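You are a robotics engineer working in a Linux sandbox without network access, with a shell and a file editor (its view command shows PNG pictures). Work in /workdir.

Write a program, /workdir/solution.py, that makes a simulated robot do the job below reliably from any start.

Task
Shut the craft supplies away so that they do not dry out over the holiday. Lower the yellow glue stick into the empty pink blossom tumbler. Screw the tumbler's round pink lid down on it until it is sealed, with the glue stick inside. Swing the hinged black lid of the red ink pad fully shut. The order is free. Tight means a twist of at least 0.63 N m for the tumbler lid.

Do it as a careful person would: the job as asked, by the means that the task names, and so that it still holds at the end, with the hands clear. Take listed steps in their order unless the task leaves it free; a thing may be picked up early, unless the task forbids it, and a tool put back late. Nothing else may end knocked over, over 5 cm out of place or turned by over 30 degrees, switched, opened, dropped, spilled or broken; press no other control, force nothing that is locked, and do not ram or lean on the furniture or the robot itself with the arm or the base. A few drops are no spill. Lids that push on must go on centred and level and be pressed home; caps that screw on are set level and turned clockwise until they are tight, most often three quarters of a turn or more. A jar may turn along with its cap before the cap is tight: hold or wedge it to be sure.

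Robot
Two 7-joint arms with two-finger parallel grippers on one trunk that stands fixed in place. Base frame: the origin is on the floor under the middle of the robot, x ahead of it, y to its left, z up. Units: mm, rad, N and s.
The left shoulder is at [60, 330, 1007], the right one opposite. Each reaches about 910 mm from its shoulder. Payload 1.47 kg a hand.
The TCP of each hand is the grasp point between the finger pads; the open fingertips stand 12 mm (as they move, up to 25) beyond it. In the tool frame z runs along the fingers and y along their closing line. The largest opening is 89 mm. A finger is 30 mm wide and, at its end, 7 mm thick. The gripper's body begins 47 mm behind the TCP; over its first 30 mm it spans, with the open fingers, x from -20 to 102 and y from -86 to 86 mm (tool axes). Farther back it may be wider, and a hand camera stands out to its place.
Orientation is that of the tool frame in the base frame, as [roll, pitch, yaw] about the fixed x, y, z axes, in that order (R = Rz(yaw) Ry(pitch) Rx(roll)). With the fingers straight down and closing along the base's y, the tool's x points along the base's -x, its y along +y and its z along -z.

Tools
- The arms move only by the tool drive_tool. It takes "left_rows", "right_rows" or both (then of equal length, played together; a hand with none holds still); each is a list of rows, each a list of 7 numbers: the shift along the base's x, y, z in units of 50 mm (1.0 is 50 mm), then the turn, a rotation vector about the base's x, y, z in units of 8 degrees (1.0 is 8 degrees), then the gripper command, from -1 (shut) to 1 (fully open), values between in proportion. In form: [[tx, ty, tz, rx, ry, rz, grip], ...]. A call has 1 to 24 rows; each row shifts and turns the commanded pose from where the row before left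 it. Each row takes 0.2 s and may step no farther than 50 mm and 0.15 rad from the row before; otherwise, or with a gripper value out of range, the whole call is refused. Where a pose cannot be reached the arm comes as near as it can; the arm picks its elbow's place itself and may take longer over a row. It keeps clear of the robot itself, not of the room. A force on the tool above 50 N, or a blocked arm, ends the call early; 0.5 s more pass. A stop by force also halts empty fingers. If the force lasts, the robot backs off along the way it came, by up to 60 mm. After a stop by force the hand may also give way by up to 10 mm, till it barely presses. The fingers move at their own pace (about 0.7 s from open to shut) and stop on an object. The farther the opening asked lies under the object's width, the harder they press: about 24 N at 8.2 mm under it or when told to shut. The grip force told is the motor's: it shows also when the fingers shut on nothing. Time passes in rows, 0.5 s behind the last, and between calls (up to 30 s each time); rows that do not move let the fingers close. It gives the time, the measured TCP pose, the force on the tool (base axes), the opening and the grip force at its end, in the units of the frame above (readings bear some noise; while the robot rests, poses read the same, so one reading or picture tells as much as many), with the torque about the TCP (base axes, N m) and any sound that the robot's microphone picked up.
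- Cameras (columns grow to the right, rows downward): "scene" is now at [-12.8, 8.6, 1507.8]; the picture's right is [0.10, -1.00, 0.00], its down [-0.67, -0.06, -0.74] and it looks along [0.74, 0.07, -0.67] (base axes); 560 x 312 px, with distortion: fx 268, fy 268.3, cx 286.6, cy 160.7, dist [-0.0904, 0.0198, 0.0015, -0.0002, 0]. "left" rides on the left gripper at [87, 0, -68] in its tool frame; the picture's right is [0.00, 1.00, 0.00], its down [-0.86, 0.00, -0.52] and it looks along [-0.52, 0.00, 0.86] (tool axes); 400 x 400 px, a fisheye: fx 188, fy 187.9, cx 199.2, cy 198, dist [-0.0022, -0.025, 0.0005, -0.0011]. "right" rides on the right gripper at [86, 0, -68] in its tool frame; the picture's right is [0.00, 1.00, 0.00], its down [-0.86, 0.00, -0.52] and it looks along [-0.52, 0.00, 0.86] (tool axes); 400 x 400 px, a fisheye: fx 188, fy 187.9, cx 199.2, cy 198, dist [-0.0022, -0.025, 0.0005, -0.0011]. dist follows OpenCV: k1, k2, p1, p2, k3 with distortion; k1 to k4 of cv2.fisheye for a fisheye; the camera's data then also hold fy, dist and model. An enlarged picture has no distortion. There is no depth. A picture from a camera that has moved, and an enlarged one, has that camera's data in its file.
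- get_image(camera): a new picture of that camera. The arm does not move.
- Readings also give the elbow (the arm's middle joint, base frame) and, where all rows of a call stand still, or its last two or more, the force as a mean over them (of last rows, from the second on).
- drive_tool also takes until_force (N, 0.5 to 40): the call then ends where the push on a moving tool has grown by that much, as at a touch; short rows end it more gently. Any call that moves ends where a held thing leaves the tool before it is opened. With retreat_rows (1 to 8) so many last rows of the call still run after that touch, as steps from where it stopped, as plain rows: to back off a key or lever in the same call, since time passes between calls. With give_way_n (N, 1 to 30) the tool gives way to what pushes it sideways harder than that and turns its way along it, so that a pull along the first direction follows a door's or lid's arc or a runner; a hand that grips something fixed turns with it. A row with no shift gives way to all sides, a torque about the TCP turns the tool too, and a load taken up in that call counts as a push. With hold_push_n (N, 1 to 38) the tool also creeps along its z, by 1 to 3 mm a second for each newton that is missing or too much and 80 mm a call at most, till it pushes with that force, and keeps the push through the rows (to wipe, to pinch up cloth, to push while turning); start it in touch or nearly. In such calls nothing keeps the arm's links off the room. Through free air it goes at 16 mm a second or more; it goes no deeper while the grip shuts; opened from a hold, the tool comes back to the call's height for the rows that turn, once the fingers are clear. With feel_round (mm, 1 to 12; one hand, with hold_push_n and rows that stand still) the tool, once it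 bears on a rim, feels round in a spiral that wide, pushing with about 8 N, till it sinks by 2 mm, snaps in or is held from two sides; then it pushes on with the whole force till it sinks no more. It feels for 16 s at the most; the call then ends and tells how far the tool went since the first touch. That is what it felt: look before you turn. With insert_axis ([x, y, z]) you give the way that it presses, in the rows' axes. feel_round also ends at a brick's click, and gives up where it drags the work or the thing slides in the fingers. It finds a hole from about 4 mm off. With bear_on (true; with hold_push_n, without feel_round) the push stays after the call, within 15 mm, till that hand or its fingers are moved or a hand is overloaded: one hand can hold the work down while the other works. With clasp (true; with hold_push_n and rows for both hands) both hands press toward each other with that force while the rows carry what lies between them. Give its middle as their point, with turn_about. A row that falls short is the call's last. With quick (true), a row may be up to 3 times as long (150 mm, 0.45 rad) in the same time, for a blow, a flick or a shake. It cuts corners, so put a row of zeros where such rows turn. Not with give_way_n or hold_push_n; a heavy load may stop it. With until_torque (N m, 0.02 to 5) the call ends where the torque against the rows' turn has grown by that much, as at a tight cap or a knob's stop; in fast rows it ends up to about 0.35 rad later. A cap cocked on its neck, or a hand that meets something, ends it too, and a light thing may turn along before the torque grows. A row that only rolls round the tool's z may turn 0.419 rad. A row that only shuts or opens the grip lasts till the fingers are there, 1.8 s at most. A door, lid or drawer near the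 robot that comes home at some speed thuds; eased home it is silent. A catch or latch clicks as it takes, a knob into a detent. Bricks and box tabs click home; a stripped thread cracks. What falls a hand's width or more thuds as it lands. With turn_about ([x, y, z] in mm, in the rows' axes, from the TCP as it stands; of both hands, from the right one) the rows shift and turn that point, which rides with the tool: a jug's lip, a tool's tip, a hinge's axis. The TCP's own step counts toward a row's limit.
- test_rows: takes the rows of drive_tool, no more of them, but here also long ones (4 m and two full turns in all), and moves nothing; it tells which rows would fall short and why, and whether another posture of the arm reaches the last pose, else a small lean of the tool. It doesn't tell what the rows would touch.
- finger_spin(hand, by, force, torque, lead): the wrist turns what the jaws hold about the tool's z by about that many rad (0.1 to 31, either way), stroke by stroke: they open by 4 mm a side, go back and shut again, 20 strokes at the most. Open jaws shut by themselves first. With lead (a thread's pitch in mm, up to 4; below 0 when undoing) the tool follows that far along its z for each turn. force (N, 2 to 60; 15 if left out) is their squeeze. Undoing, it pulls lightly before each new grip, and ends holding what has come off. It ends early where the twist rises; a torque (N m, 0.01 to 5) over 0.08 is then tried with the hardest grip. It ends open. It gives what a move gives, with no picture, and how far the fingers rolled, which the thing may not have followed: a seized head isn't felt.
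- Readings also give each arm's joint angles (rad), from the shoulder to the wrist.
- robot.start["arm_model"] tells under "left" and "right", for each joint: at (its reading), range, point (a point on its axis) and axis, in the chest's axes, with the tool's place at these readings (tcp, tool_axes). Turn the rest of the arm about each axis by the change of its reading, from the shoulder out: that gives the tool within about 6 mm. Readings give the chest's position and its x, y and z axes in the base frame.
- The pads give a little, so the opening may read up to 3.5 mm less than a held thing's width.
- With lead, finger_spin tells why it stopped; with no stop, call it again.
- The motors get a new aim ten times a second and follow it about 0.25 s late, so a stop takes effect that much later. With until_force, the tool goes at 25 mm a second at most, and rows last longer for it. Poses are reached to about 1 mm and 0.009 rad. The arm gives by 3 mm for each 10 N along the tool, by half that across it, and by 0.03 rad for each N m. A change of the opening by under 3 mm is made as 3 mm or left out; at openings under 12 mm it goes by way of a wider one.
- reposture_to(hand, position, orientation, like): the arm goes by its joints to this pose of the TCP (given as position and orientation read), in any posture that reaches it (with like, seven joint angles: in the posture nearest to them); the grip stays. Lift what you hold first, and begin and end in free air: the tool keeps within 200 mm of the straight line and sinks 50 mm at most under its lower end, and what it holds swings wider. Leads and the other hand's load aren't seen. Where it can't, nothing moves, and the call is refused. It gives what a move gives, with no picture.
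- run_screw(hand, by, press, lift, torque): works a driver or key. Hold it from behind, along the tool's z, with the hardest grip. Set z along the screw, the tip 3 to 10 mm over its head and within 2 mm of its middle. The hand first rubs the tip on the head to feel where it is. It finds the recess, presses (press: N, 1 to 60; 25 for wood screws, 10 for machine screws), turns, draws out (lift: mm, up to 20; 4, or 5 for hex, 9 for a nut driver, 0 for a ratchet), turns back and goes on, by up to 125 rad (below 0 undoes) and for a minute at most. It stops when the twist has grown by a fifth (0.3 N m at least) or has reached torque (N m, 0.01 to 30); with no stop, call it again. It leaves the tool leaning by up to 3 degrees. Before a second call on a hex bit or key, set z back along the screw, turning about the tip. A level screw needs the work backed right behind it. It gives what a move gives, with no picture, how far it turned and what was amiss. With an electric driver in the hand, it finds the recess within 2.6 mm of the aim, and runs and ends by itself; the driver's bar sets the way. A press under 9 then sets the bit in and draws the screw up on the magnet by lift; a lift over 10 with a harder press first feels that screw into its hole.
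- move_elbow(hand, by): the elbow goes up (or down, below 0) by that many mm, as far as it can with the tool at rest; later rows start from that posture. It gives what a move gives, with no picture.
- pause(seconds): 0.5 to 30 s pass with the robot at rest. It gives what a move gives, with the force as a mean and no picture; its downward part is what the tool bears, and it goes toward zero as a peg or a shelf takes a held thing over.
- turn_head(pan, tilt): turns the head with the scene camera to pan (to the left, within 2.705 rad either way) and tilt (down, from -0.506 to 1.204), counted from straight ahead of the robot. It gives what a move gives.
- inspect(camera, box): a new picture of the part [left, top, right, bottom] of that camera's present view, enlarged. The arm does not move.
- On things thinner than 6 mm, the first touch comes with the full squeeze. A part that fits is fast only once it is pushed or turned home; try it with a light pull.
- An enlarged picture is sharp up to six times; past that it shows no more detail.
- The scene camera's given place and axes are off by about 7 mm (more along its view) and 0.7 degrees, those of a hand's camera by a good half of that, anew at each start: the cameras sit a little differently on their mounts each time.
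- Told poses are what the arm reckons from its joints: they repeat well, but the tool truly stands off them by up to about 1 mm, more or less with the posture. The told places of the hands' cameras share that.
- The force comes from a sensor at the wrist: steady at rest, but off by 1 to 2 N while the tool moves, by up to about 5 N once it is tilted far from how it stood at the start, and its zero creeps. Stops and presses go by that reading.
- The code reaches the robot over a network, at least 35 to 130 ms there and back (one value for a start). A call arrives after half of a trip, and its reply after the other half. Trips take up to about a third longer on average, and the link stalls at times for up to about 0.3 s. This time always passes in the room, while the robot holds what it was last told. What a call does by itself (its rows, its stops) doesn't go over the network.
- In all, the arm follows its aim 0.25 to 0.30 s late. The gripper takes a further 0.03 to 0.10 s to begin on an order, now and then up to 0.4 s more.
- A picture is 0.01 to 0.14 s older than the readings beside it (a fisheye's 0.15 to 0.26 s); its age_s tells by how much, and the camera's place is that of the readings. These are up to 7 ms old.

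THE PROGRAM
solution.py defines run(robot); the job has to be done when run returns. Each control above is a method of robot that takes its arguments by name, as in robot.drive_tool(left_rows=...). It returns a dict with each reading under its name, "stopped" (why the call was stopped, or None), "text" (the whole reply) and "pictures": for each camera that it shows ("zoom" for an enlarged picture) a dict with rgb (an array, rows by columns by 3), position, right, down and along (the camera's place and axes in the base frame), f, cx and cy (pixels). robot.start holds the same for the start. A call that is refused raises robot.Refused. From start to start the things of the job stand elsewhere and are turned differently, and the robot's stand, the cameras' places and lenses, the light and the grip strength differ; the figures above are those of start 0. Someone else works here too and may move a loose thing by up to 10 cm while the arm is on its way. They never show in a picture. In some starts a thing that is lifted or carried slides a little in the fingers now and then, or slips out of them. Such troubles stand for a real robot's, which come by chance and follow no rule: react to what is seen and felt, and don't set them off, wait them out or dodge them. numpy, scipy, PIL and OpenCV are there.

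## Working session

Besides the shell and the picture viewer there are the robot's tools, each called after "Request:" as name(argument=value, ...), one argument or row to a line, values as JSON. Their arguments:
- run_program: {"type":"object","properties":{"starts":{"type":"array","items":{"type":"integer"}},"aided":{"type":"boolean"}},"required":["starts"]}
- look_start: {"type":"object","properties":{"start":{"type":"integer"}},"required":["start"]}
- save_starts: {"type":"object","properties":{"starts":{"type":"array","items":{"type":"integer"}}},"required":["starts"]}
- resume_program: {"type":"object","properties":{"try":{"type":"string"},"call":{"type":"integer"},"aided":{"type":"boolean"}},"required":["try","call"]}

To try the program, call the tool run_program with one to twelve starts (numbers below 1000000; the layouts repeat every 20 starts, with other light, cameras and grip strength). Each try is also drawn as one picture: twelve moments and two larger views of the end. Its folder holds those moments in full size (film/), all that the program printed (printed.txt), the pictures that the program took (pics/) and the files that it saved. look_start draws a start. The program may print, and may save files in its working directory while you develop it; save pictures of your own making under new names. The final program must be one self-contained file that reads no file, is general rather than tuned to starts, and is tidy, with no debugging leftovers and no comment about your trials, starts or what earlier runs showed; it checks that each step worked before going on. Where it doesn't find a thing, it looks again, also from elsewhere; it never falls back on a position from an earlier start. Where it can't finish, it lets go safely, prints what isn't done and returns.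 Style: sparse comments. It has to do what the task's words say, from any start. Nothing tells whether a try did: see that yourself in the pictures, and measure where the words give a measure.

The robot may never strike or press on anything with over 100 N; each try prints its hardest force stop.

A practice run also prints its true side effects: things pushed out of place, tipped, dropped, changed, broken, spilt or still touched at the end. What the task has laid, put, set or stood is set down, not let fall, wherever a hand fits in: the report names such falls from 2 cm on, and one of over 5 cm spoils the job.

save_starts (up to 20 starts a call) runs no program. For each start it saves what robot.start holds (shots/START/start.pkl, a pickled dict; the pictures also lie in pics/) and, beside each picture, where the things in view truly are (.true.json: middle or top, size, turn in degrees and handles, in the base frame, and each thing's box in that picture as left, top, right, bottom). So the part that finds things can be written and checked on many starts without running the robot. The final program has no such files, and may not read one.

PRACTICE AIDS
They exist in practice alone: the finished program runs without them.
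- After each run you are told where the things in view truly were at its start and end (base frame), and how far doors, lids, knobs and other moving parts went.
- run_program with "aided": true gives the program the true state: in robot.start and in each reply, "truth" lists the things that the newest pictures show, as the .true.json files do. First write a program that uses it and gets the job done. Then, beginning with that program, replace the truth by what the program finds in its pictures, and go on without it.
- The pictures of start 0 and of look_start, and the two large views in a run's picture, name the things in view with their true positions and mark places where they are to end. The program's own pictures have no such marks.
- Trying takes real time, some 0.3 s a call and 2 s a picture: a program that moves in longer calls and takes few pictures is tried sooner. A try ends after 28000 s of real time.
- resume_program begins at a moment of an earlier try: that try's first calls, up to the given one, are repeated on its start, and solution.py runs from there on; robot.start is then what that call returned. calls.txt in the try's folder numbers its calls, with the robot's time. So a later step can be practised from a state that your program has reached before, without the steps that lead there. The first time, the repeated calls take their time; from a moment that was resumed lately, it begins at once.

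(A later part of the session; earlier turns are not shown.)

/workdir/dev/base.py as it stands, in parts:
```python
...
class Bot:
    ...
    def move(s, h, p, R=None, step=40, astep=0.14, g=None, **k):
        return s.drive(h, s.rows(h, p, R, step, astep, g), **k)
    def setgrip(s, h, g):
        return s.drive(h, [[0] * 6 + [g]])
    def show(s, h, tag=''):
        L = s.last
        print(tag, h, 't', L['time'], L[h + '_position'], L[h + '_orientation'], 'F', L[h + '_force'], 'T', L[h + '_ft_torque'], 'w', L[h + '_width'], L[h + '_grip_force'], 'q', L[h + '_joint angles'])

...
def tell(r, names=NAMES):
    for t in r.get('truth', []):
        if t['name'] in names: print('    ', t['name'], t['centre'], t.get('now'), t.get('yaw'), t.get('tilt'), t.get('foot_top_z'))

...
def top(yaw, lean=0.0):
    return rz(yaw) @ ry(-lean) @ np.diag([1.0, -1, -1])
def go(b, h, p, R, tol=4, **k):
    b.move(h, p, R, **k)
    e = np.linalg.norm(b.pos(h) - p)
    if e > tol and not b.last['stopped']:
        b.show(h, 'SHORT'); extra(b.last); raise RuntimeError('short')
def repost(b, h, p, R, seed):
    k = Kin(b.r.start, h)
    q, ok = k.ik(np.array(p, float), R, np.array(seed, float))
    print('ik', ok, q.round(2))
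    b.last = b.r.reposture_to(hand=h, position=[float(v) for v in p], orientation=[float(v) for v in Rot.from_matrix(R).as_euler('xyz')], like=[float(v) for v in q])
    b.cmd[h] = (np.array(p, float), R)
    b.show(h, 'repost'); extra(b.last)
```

View /workdir/pics/a.png

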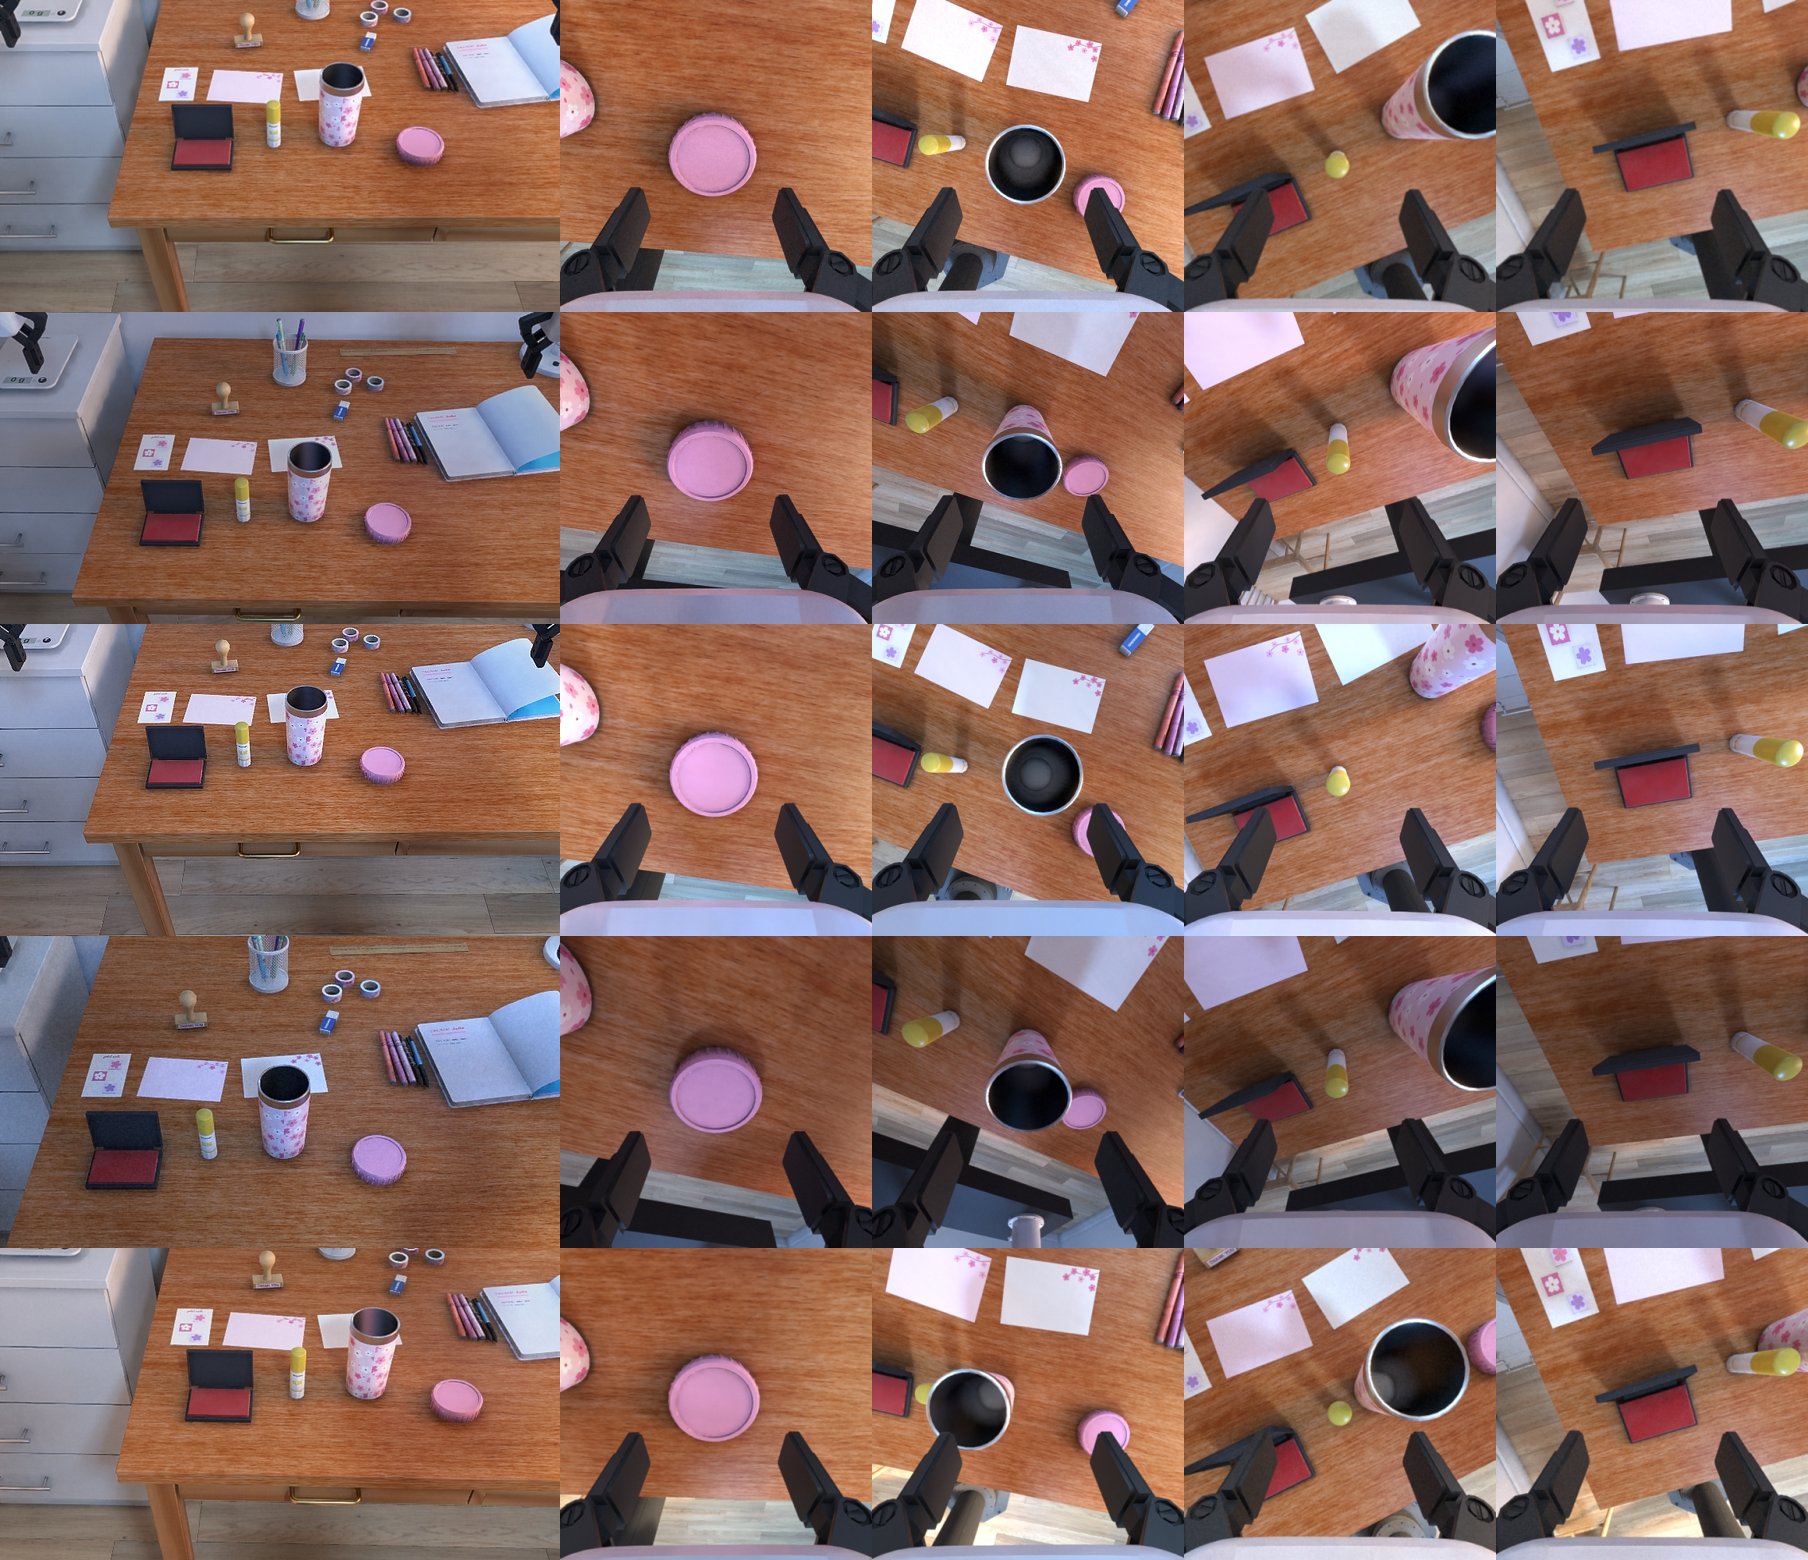

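View /workdir/pics/b.png

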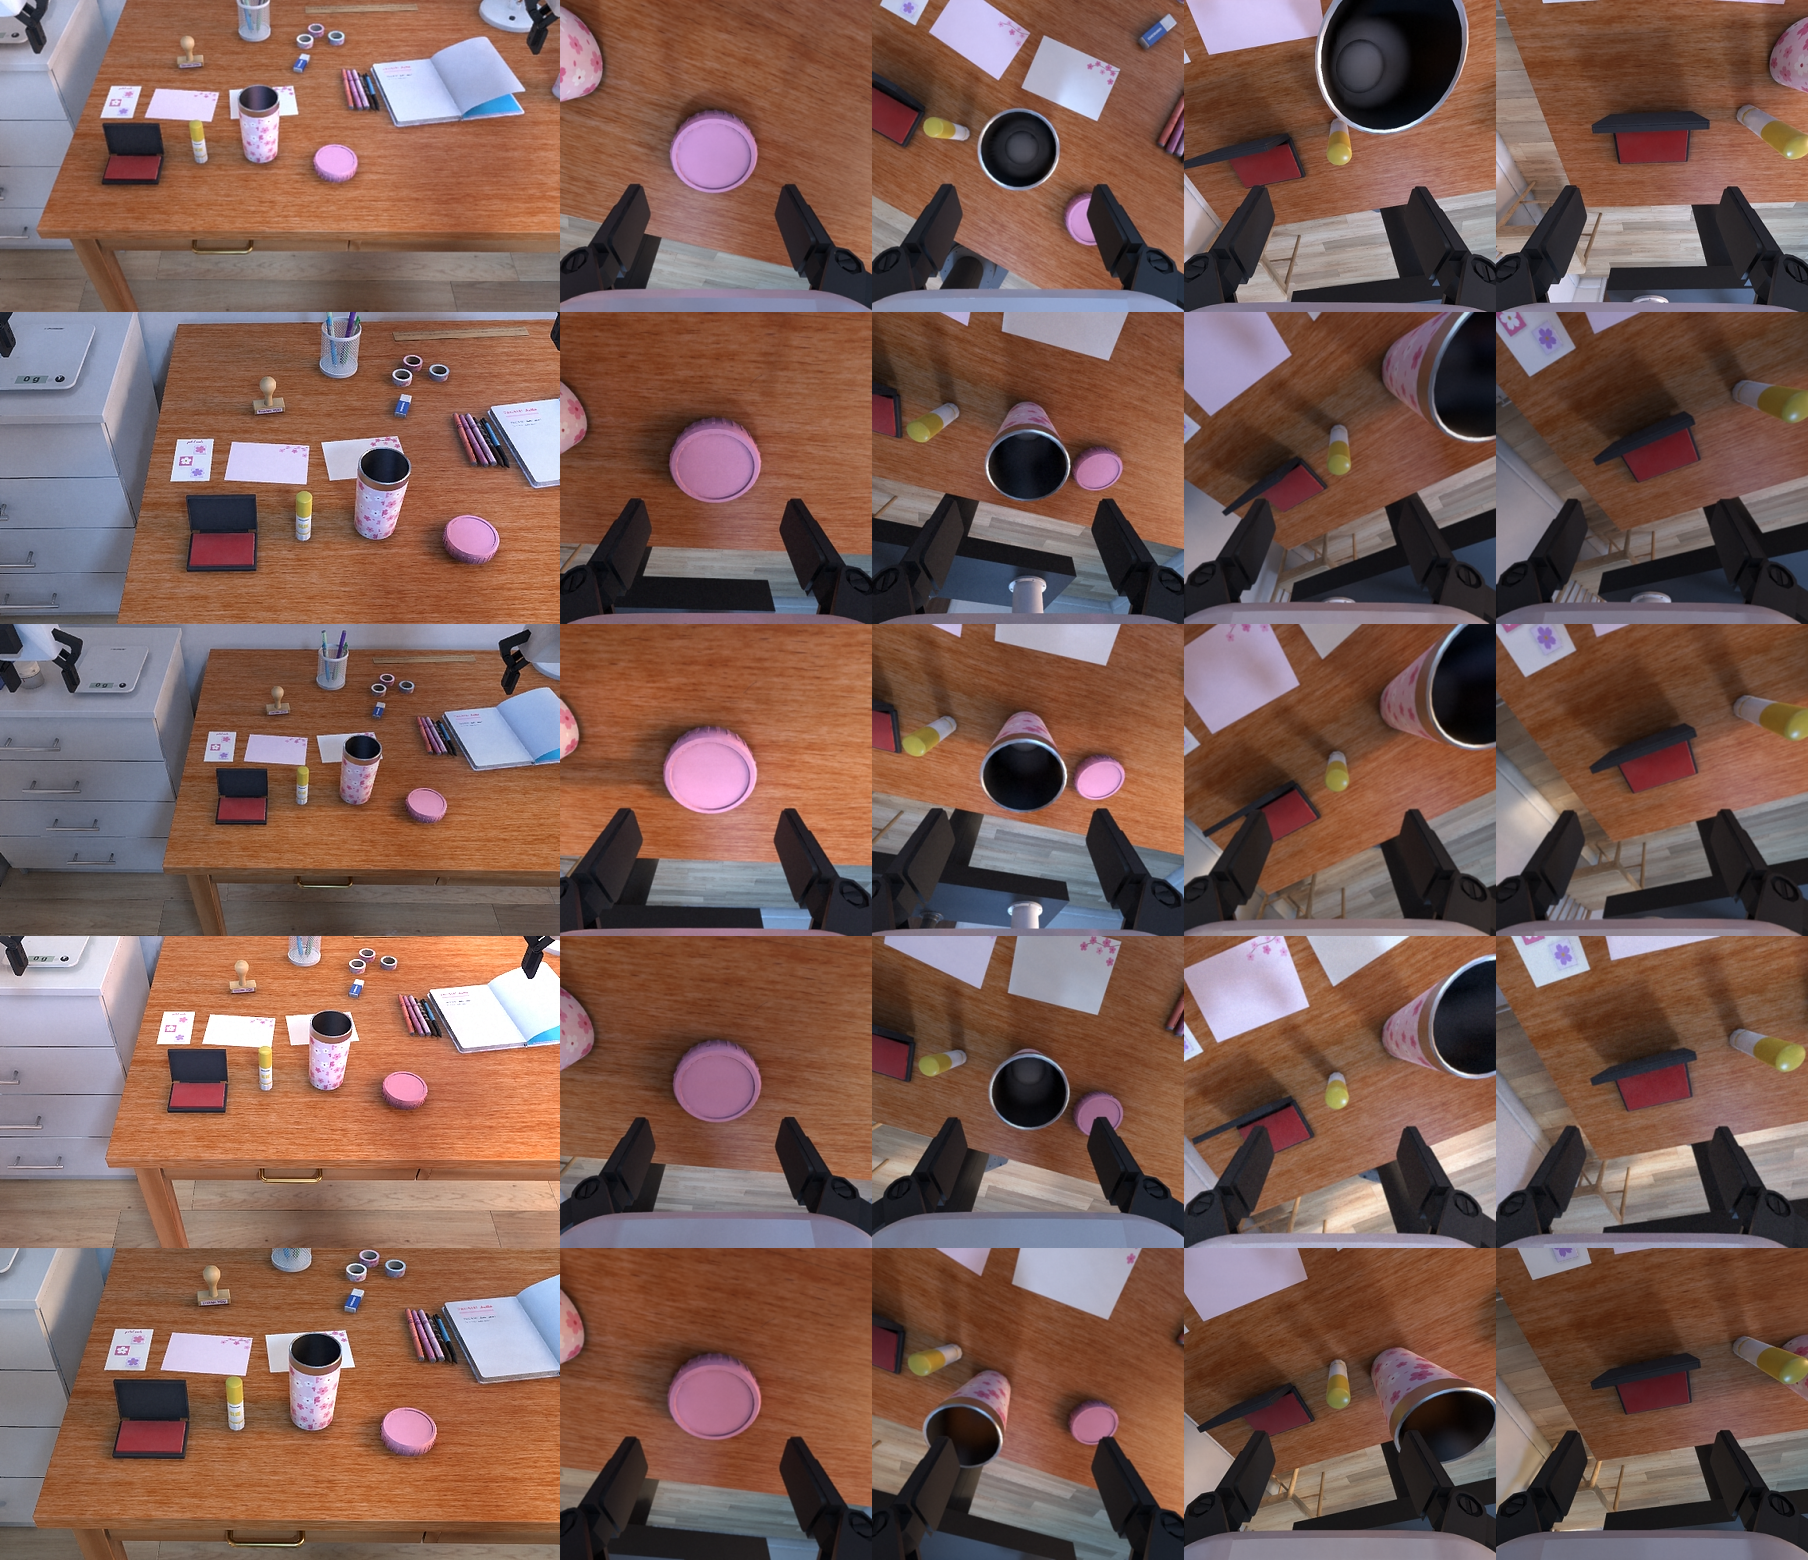

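```bash
cd /workdir && ls && ls dev runs && cat dev/base.py && cat solution.py | tail -80
```

```text
dev
pics
runs
shots
solution.py
start0
dev:
a.py
base.py
k.py
mont.py

runs:
002_start5
003_start5
004_start5
005_start5
006_start5
007_start5
008_start5
009_start0
009_start3
010_start11
010_start14
010_start21
010_start28
010_start38
010_start47
010_start52
010_start66
import numpy as np, cv2, pickle
from scipy.spatial.transform import Rotation as Rot

DOWN = np.array([[-1.0, 0, 0], [0, 1, 0], [0, 0, -1]])
def rz(a): return Rot.from_rotvec([0, 0, a]).as_matrix()
def ry(a): return Rot.from_rotvec([0, a, 0]).as_matrix()
def rx(a): return Rot.from_rotvec([a, 0, 0]).as_matrix()

class Bot:
    def __init__(s, robot):
        s.r = robot; s.last = robot.start; s.grip = {h: min(1.0, robot.start[h + '_width'] / 44.3 - 1) if robot.start[h + '_grip_force'] < 5 else -1.0 for h in ('left', 'right')}
        s.cmd = {}
        s.sync('left'); s.sync('right')
    def sync(s, h): s.cmd[h] = (s.pos(h), s.rot(h))
    def pos(s, h): return np.array(s.last[h + '_position'], float)
    def rot(s, h): return Rot.from_euler('xyz', s.last[h + '_orientation']).as_matrix()
    def rows(s, h, p, R=None, step=40, astep=0.14, g=None):
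        d = np.array(p, float) - s.cmd[h][0]
        w = np.zeros(3) if R is None else Rot.from_matrix(R @ s.cmd[h][1].T).as_rotvec()
        n = int(max(1, np.ceil(np.linalg.norm(d) / step), np.ceil(np.linalg.norm(w) / astep)))
        g = s.grip[h] if g is None else g
        return [[*(d / n / 50), *(w / n / np.radians(8)), g] for _ in range(n)]
    def drive(s, h, rows, **k):
        for i in range(0, len(rows), 24):
            s.last = s.r.drive_tool(**{h + '_rows': [[float(v) for v in r] for r in rows[i:i + 24]]}, **k)
            if s.last['stopped']: break
        s.grip[h] = rows[-1][6]
        p, R = s.cmd[h]
        for r in rows:
            p = p + 50 * np.array(r[:3]); R = Rot.from_rotvec(np.radians(8) * np.array(r[3:6])).as_matrix() @ R
        s.cmd[h] = (p, R)
        if s.last['stopped'] or 'hold_push_n' in k: s.sync(h)
        return s.last
    def move(s, h, p, R=None, step=40, astep=0.14, g=None, **k):
        return s.drive(h, s.rows(h, p, R, step, astep, g), **k)
    def setgrip(s, h, g):
        return s.drive(h, [[0] * 6 + [g]])
    def show(s, h, tag=''):
        L = s.last
        print(tag, h, 't', L['time'], L[h + '_position'], L[h + '_orientation'], 'F', L[h + '_force'], 'T', L[h + '_ft_torque'], 'w', L[h + '_width'], L[h + '_grip_force'], 'q', L[h + '_joint angles'])

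def proj(c, P):
    P = np.atleast_2d(np.array(P, float)) - c['position']
    X = P @ np.array([c['right'], c['down'], c['along']]).T
    x, y = X[:, 0] / X[:, 2], X[:, 1] / X[:, 2]
    m = c.get('model')
    if m == 'fisheye':
        r = np.hypot(X[:, 0], X[:, 1]); t = np.arctan2(r, X[:, 2]); k = c['dist']
        td = t * (1 + k[0] * t**2 + k[1] * t**4 + k[2] * t**6 + k[3] * t**8)
        x, y = td * X[:, 0] / r, td * X[:, 1] / r
    elif m == 'radial':
        k1, k2, p1, p2, k3 = c['dist']; r2 = x * x + y * y
        g = 1 + k1 * r2 + k2 * r2**2 + k3 * r2**3
        x, y = x * g + 2 * p1 * x * y + p2 * (r2 + 2 * x * x), y * g + p1 * (r2 + 2 * y * y) + 2 * p2 * x * y
    return np.c_[c['f'] * x + c['cx'], c.get('fy', c['f']) * y + c['cy']]

class Kin:
    def __init__(s, start, h):
        m = start['arm_model'][h]
        C = np.array(start['chest axes']).T; o = np.array(start['chest position'])
        s.at = np.array(m['at']); s.lim = np.array(m['range'])
        s.pt = np.array(m['point']) @ C.T + o
        s.ax = np.array(m['axis']) @ C.T; s.ax /= np.linalg.norm(s.ax, axis=1)[:, None]
        s.tcp = C @ np.array(m['tcp']) + o
        s.R0 = C @ np.array(m['tool_axes']).T
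    def fk(s, q):
        R = np.eye(3); t = np.zeros(3); P = []; A = []
        Rs = Rot.from_rotvec(s.ax * (q - s.at)[:, None]).as_matrix()
        for i in range(7):
            P.append(R @ s.pt[i] + t); A.append(R @ s.ax[i])
            t = t + R @ (s.pt[i] - Rs[i] @ s.pt[i]); R = R @ Rs[i]
        return R @ s.tcp + t, R @ s.R0, np.array(P), np.array(A)
    def ik(s, p, R, q0, n=80, margin=0.05):
        q = np.array(q0, float)
        for _ in range(n):
            x, Rq, P, A = s.fk(q)
            e = np.r_[(p - x) / 300, Rot.from_matrix(R @ Rq.T).as_rotvec()]
            if np.linalg.norm(e) < 1e-3: return q, True
            J = np.r_[np.cross(A, x - P).T / 300, A.T]
            dq = J.T @ np.linalg.solve(J @ J.T + 1e-3 * np.eye(6), e)
            q = np.clip(q + dq * min(1, 0.3 / np.abs(dq).max()), s.lim[:, 0] + margin, s.lim[:, 1] - margin)
        return q, False

NAMES = ('ink pad lid', 'ink pad', 'glue stick', 'blossom tumbler', 'tumbler lid')
def tell(r, names=NAMES):
    for t in r.get('truth', []):
        if t['name'] in names: print('    ', t['name'], t['centre'], t.get('now'), t.get('yaw'), t.get('tilt'), t.get('foot_top_z'))

def zoom(robot, P, w=30, names=NAMES):
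    c = robot.get_image(camera='scene')['pictures']['scene']
    u, v = proj(c, P)[0]
    tell(robot.inspect(camera='scene', box=[int(u - w), int(v - w), int(u + w), int(v + w)]), names)

def extra(r):
    for l in r['text'].split('\n'):
        if not l.startswith(('left_', 'right_', 'chest', 'head ', 'time')): print('   |', l)

SIDE = np.array([[0, 0, 1.], [0, -1, 0], [1, 0, 0]])
def top(yaw, lean=0.0):
    return rz(yaw) @ ry(-lean) @ np.diag([1.0, -1, -1])
def go(b, h, p, R, tol=4, **k):
    b.move(h, p, R, **k)
    e = np.linalg.norm(b.pos(h) - p)
    if e > tol and not b.last['stopped']:
        b.show(h, 'SHORT'); extra(b.last); raise RuntimeError('short')
def repost(b, h, p, R, seed):
    k = Kin(b.r.start, h)
    q, ok = k.ik(np.array(p, float), R, np.array(seed, float))
    print('ik', ok, q.round(2))
    b.last = b.r.reposture_to(hand=h, position=[float(v) for v in p], orientation=[float(v) for v in Rot.from_matrix(R).as_euler('xyz')], like=[float(v) for v in q])
    b.cmd[h] = (np.array(p, float), R)
    b.show(h, 'repost'); extra(b.last)
            J = np.r_[np.cross(A, x - P).T / 300, A.T]
            dq = J.T @ np.linalg.solve(J @ J.T + 1e-3 * np.eye(6), e)
            q = np.clip(q + dq * min(1, 0.3 / np.abs(dq).max()), s.lim[:, 0] + margin, s.lim[:, 1] - margin)
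        return q, False

NAMES = ('ink pad lid', 'ink pad', 'glue stick', 'blossom tumbler', 'tumbler lid')
def tell(r, names=NAMES):
    for t in r.get('truth', []):
        if t['name'] in names: print('    ', t['name'], t['centre'], t.get('now'), t.get('yaw'), t.get('tilt'), t.get('foot_top_z'))

def zoom(robot, P, w=30, names=NAMES):
    c = robot.get_image(camera='scene')['pictures']['scene']
    u, v = proj(c, P)[0]
    tell(robot.inspect(camera='scene', box=[int(u - w), int(v - w), int(u + w), int(v + w)]), names)

def extra(r):
    for l in r['text'].split('\n'):
        if not l.startswith(('left_', 'right_', 'chest', 'head ', 'time')): print('   |', l)

SIDE = np.array([[0, 0, 1.], [0, -1, 0], [1, 0, 0]])
def top(yaw, lean=0.0):
    return rz(yaw) @ ry(-lean) @ np.diag([1.0, -1, -1])
def go(b, h, p, R, tol=4, **k):
    b.move(h, p, R, **k)
    e = np.linalg.norm(b.pos(h) - p)
    if e > tol and not b.last['stopped']:
        b.show(h, 'SHORT'); extra(b.last); raise RuntimeError('short')
def repost(b, h, p, R, seed):
    k = Kin(b.r.start, h)
    q, ok = k.ik(np.array(p, float), R, np.array(seed, float))

    b.last = b.r.reposture_to(hand=h, position=[float(v) for v in p], orientation=[float(v) for v in Rot.from_matrix(R).as_euler('xyz')], like=[float(v) for v in q])
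    b.cmd[h] = (np.array(p, float), R)


SH = {'left': np.array([60, 330.]), 'right': np.array([60, -330.])}
def run(robot):
    b = Bot(robot); log = []; known = {}
    def note(r):
        for t in r.get('truth', []): known[t['name']] = t
    def snap(tag, cam, box=None):
        r = robot.get_image(camera=cam) if box is None else robot.inspect(camera=cam, box=box)
        note(r)
        log.append(dict(tag=tag, cam=cam, pic=list(r['pictures'].values())[0], truth=dict(known), pose={h: (b.pos(h), b.rot(h)) for h in SH}))
        return log[-1]['pic']
    note(robot.start)
    repost(b, 'left', [620, 400, 1080], top(0), [0, 0.4, 0, 1.4, 0, 1.2, 0])
    repost(b, 'right', [620, -400, 1080], top(0), [0, 0.4, 0, 1.4, 0, 1.2, 0])
    robot.turn_head(pan=0.0, tilt=0.85)
    c = snap('wide', 'scene')
    u, v = proj(c, [680, 0, 780])[0]
    snap('zoom', 'scene', [int(u - 125), int(v - 70), int(u + 125), int(v + 70)])
    T = np.array(known['blossom tumbler']['centre'][:2])
    def bearing(h, p): d = p[:2] - SH[h]; return np.arctan2(d[1], d[0]), np.linalg.norm(d)
    h = 'right'
    C = np.array([min(T[0] - 30, 660), -330 if T[1] > -120 else -380])
    for k, (yaw, lean, dx, dy) in enumerate([(0, 0, 0, 0), (0, 0.55, 20, 0), (-1.5, 0, 0, 0), (0, -0.35, -70, 0), (1.3, 0, -30, 70), (2.6, 0, 0, 0)]):
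        go(b, h, [C[0] + dx, C[1] + dy, 920], top(yaw, lean))
        snap(f'cal{k}', h)
        snap(f'calz{k}', h, [80, 40, 320, 280])
    def hover(h, p, z, yaw=0.0):
        a, d = bearing(h, p)
        lean = float(np.clip((d - 660) / 230, 0, 0.7))
        R = top(a + yaw, lean)
        go(b, h, np.r_[b.pos(h)[:2], 950] , None)
        tgt = np.r_[p, z]
        go(b, h, np.r_[(tgt - 50 * R[:, 2])[:2], 950], R); go(b, h, tgt - 50 * R[:, 2], R)
    hover(h, np.array(known.get('tumbler lid', {'centre': T + [-40, -150]})['centre'][:2]), 775, 0.0)
    snap('lid', h); snap('lidz', h, [80, 80, 320, 320])
    hover(h, np.array(known['blossom tumbler']['centre'][:2]), 894)
    snap('rim', h); snap('rimz', h, [80, 80, 320, 320])
    go(b, h, [620, -400, 1050], top(0))
    h = 'left'
    hover(h, np.array(known['glue stick']['centre'][:2]), 860)
    snap('stick', h); snap('stickz', h, [80, 80, 320, 320])
    hover(h, np.array(known['ink pad lid']['centre'][:2]) - [20, 0], 850)
    snap('pad', h); snap('padz', h, [80, 80, 320, 320])
    go(b, h, [620, 400, 1050], top(0))
    snap('zoom2', 'scene', [int(u - 125), int(v - 70), int(u + 125), int(v + 70)])
    pickle.dump(dict(log=log, start={k: v for k, v in robot.start.items() if k != 'pictures'}), open('rec.pkl', 'wb'))
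```

View /workdir/start0/pics/000_scene.png

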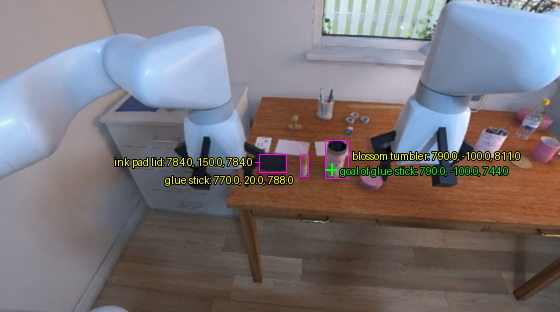

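```bash
cd /workdir && python3 -c "
import pickle,json,glob
for s in range(20):
    f=glob.glob(f'shots/{s}/pics/*scene*.true.json')[0]
    t=json.load(open(f))
    if isinstance(t,dict): t=t.get('things',t.get('truth',t))
    d={x['name']:x for x in t}
    print(s,[ (n,d[n]['centre'],d[n].get('yaw')) for n in ('blossom tumbler','tumbler lid','glue stick','ink pad') if n in d])
    if s==0:
        for x in t: print('   ',x)
"; cat dev/mont.py; nproc
```

```text
0 [('blossom tumbler', [790.0, -100.0, 811.0], -90.0), ('glue stick', [770.0, 20.0, 788.0], -90.0)]
    {'name': 'glue stick', 'centre': [770.0, 20.0, 788.0], 'size': [25.0, 24.0, 97.0], 'yaw': -90.0, 'tilt': 0, 'foot_top_z': [740.0, 837.0], 'box': [300, 154, 308, 176]}
    {'name': 'tumbler', 'top': [790.0, -100.0, 744.0], 'size': [46.0, 46.0], 'yaw': -90.0}
    {'name': 'blossom tumbler', 'centre': [790.0, -100.0, 811.0], 'size': [78.0, 76.0, 142.0], 'yaw': -90.0, 'tilt': 0, 'foot_top_z': [740.0, 882.0], 'box': [325, 140, 348, 178]}
    {'name': 'ink pad lid', 'centre': [784.0, 150.0, 784.0], 'handles': [[787.0, 150.0, 819.0]], 'moves': 'turns', 'axis': [0.0, 1.0, 0.0], 'pivot': [771.0, 150.0, 748.0], 'now': 100.6, 'shut_open': [0.0, 180.0], 'box': [259, 154, 286, 172]}
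1 [('blossom tumbler', [790.0, -150.0, 811.0], -90.0), ('glue stick', [770.0, -30.0, 788.0], -90.0)]
2 [('blossom tumbler', [740.0, 0.0, 811.0], -90.0), ('glue stick', [720.0, 120.0, 788.0], -90.0)]
3 [('blossom tumbler', [640.0, -50.0, 811.0], -90.0), ('tumbler lid', [600.0, -200.0, 751.0], -90.0), ('glue stick', [620.0, 70.0, 788.0], -90.0)]
4 [('blossom tumbler', [740.0, -150.0, 811.0], -90.0), ('glue stick', [720.0, -30.0, 788.0], -90.0)]
5 [('blossom tumbler', [640.0, -100.0, 811.0], -90.0), ('tumbler lid', [600.0, -250.0, 751.0], -90.0), ('glue stick', [620.0, 20.0, 788.0], -90.0)]
6 [('blossom tumbler', [690.0, -50.0, 811.0], -90.0), ('glue stick', [670.0, 70.0, 788.0], -90.0)]
7 [('blossom tumbler', [690.0, -150.0, 811.0], -90.0), ('glue stick', [670.0, -30.0, 788.0], -90.0)]
8 [('blossom tumbler', [740.0, 50.0, 811.0], -90.0), ('glue stick', [720.0, 170.0, 788.0], -90.0)]
9 [('blossom tumbler', [640.0, -50.0, 811.0], -90.0), ('glue stick', [620.0, 70.0, 788.0], -90.0), ('ink pad', [584.0, 200.0, 747.0], -90.0)]
10 [('blossom tumbler', [640.0, -100.0, 811.0], -90.0), ('glue stick', [620.0, 20.0, 788.0], -90.0), ('ink pad', [584.0, 150.0, 747.0], -90.0)]
11 [('blossom tumbler', [790.0, -50.0, 811.0], -90.0), ('glue stick', [770.0, 70.0, 788.0], -90.0)]
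12 [('blossom tumbler', [740.0, -100.0, 811.0], -90.0), ('glue stick', [720.0, 20.0, 788.0], -90.0)]
13 [('blossom tumbler', [740.0, -50.0, 811.0], -90.0), ('glue stick', [720.0, 70.0, 788.0], -90.0)]
14 [('blossom tumbler', [590.0, 0.0, 811.0], -90.0), ('tumbler lid', [550.0, -150.0, 751.0], -90.0), ('glue stick', [570.0, 120.0, 788.0], -90.0)]
15 [('blossom tumbler', [740.0, 0.0, 811.0], -90.0), ('glue stick', [720.0, 120.0, 788.0], -90.0)]
16 [('blossom tumbler', [640.0, -100.0, 811.0], -90.0), ('glue stick', [620.0, 20.0, 788.0], -90.0)]
17 [('blossom tumbler', [690.0, 0.0, 811.0], -90.0), ('glue stick', [670.0, 120.0, 788.0], -90.0)]
18 [('blossom tumbler', [590.0, -150.0, 811.0], -90.0), ('tumbler lid', [550.0, -300.0, 751.0], -90.0), ('glue stick', [570.0, -30.0, 788.0], -90.0), ('ink pad', [534.0, 100.0, 747.0], -90.0)]
19 [('blossom tumbler', [640.0, 0.0, 811.0], -90.0), ('tumbler lid', [600.0, -150.0, 751.0], -90.0), ('glue stick', [620.0, 120.0, 788.0], -90.0)]
import sys
from PIL import Image, ImageDraw
out=sys.argv[1]; cols=int(sys.argv[2]); sc=float(sys.argv[3]); fs=sys.argv[4:]
ims=[Image.open(f).convert('RGB') for f in fs]
ims=[i.resize((int(i.width*sc),int(i.height*sc)),Image.BICUBIC) for i in ims]
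w=max(i.width for i in ims); h=max(i.height for i in ims)
M=Image.new('RGB',(w*cols,h*((len(ims)+cols-1)//cols)))
for k,i in enumerate(ims):
    ImageDraw.Draw(i).text((2,2),fs[k].replace('runs/','').replace('pics/','')[-34:],fill=(255,255,0))
    M.paste(i,((k%cols)*w,(k//cols)*h))
M.save(out)
2
```

```bash
cd /workdir && cp solution.py dev/collect.py && cat dev/base.py > solution.py && cat >> solution.py <<'EOF'

SH = {'left': np.array([60, 330.]), 'right': np.array([60, -330.])}
def run(robot):
    b = Bot(robot); known = {}
    def note(r):
        for t in r.get('truth', []): known[t['name']] = t
    note(robot.start)
    repost(b, 'left', [620, 400, 1080], top(0), [0, 0.4, 0, 1.4, 0, 1.2, 0])
    repost(b, 'right', [620, -400, 1080], top(0), [0, 0.4, 0, 1.4, 0, 1.2, 0])
    robot.turn_head(pan=0.0, tilt=0.85)
    h = 'right'
    T = np.array(known['blossom tumbler']['centre'][:2])
    d = T - SH[h]; a = np.arctan2(d[1], d[0]); lean = float(np.clip((np.linalg.norm(d) - 660) / 230, 0, 0.7))
    R = top(a, lean)
    go(b, h, np.r_[T, 960], R)
    robot.pause(seconds=2)
    note(robot.get_image(camera=h)); T = np.array(known['blossom tumbler']['centre'][:2]); print(T, lean)
    go(b, h, np.r_[T, 920], R)
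    go(b, h, np.r_[T, 862], R, until_force=8)
    b.setgrip(h, -1); b.show(h, 'grip')
    go(b, h, np.r_[T, 872], R)
    b.show(h, 'lift')
    N = T + [-110, -30]
    go(b, h, np.r_[N, 872], R, step=20)
    b.move(h, np.r_[N, 858], R, until_force=3); b.show(h, 'down')
    b.setgrip(h, 1)
    go(b, h, np.r_[N, 980], R)
    robot.get_image(camera=h)
    go(b, h, [620, -400, 1050], top(0))
    tell(robot.get_image(camera='scene'))
EOF
```

```text
(no output)
```

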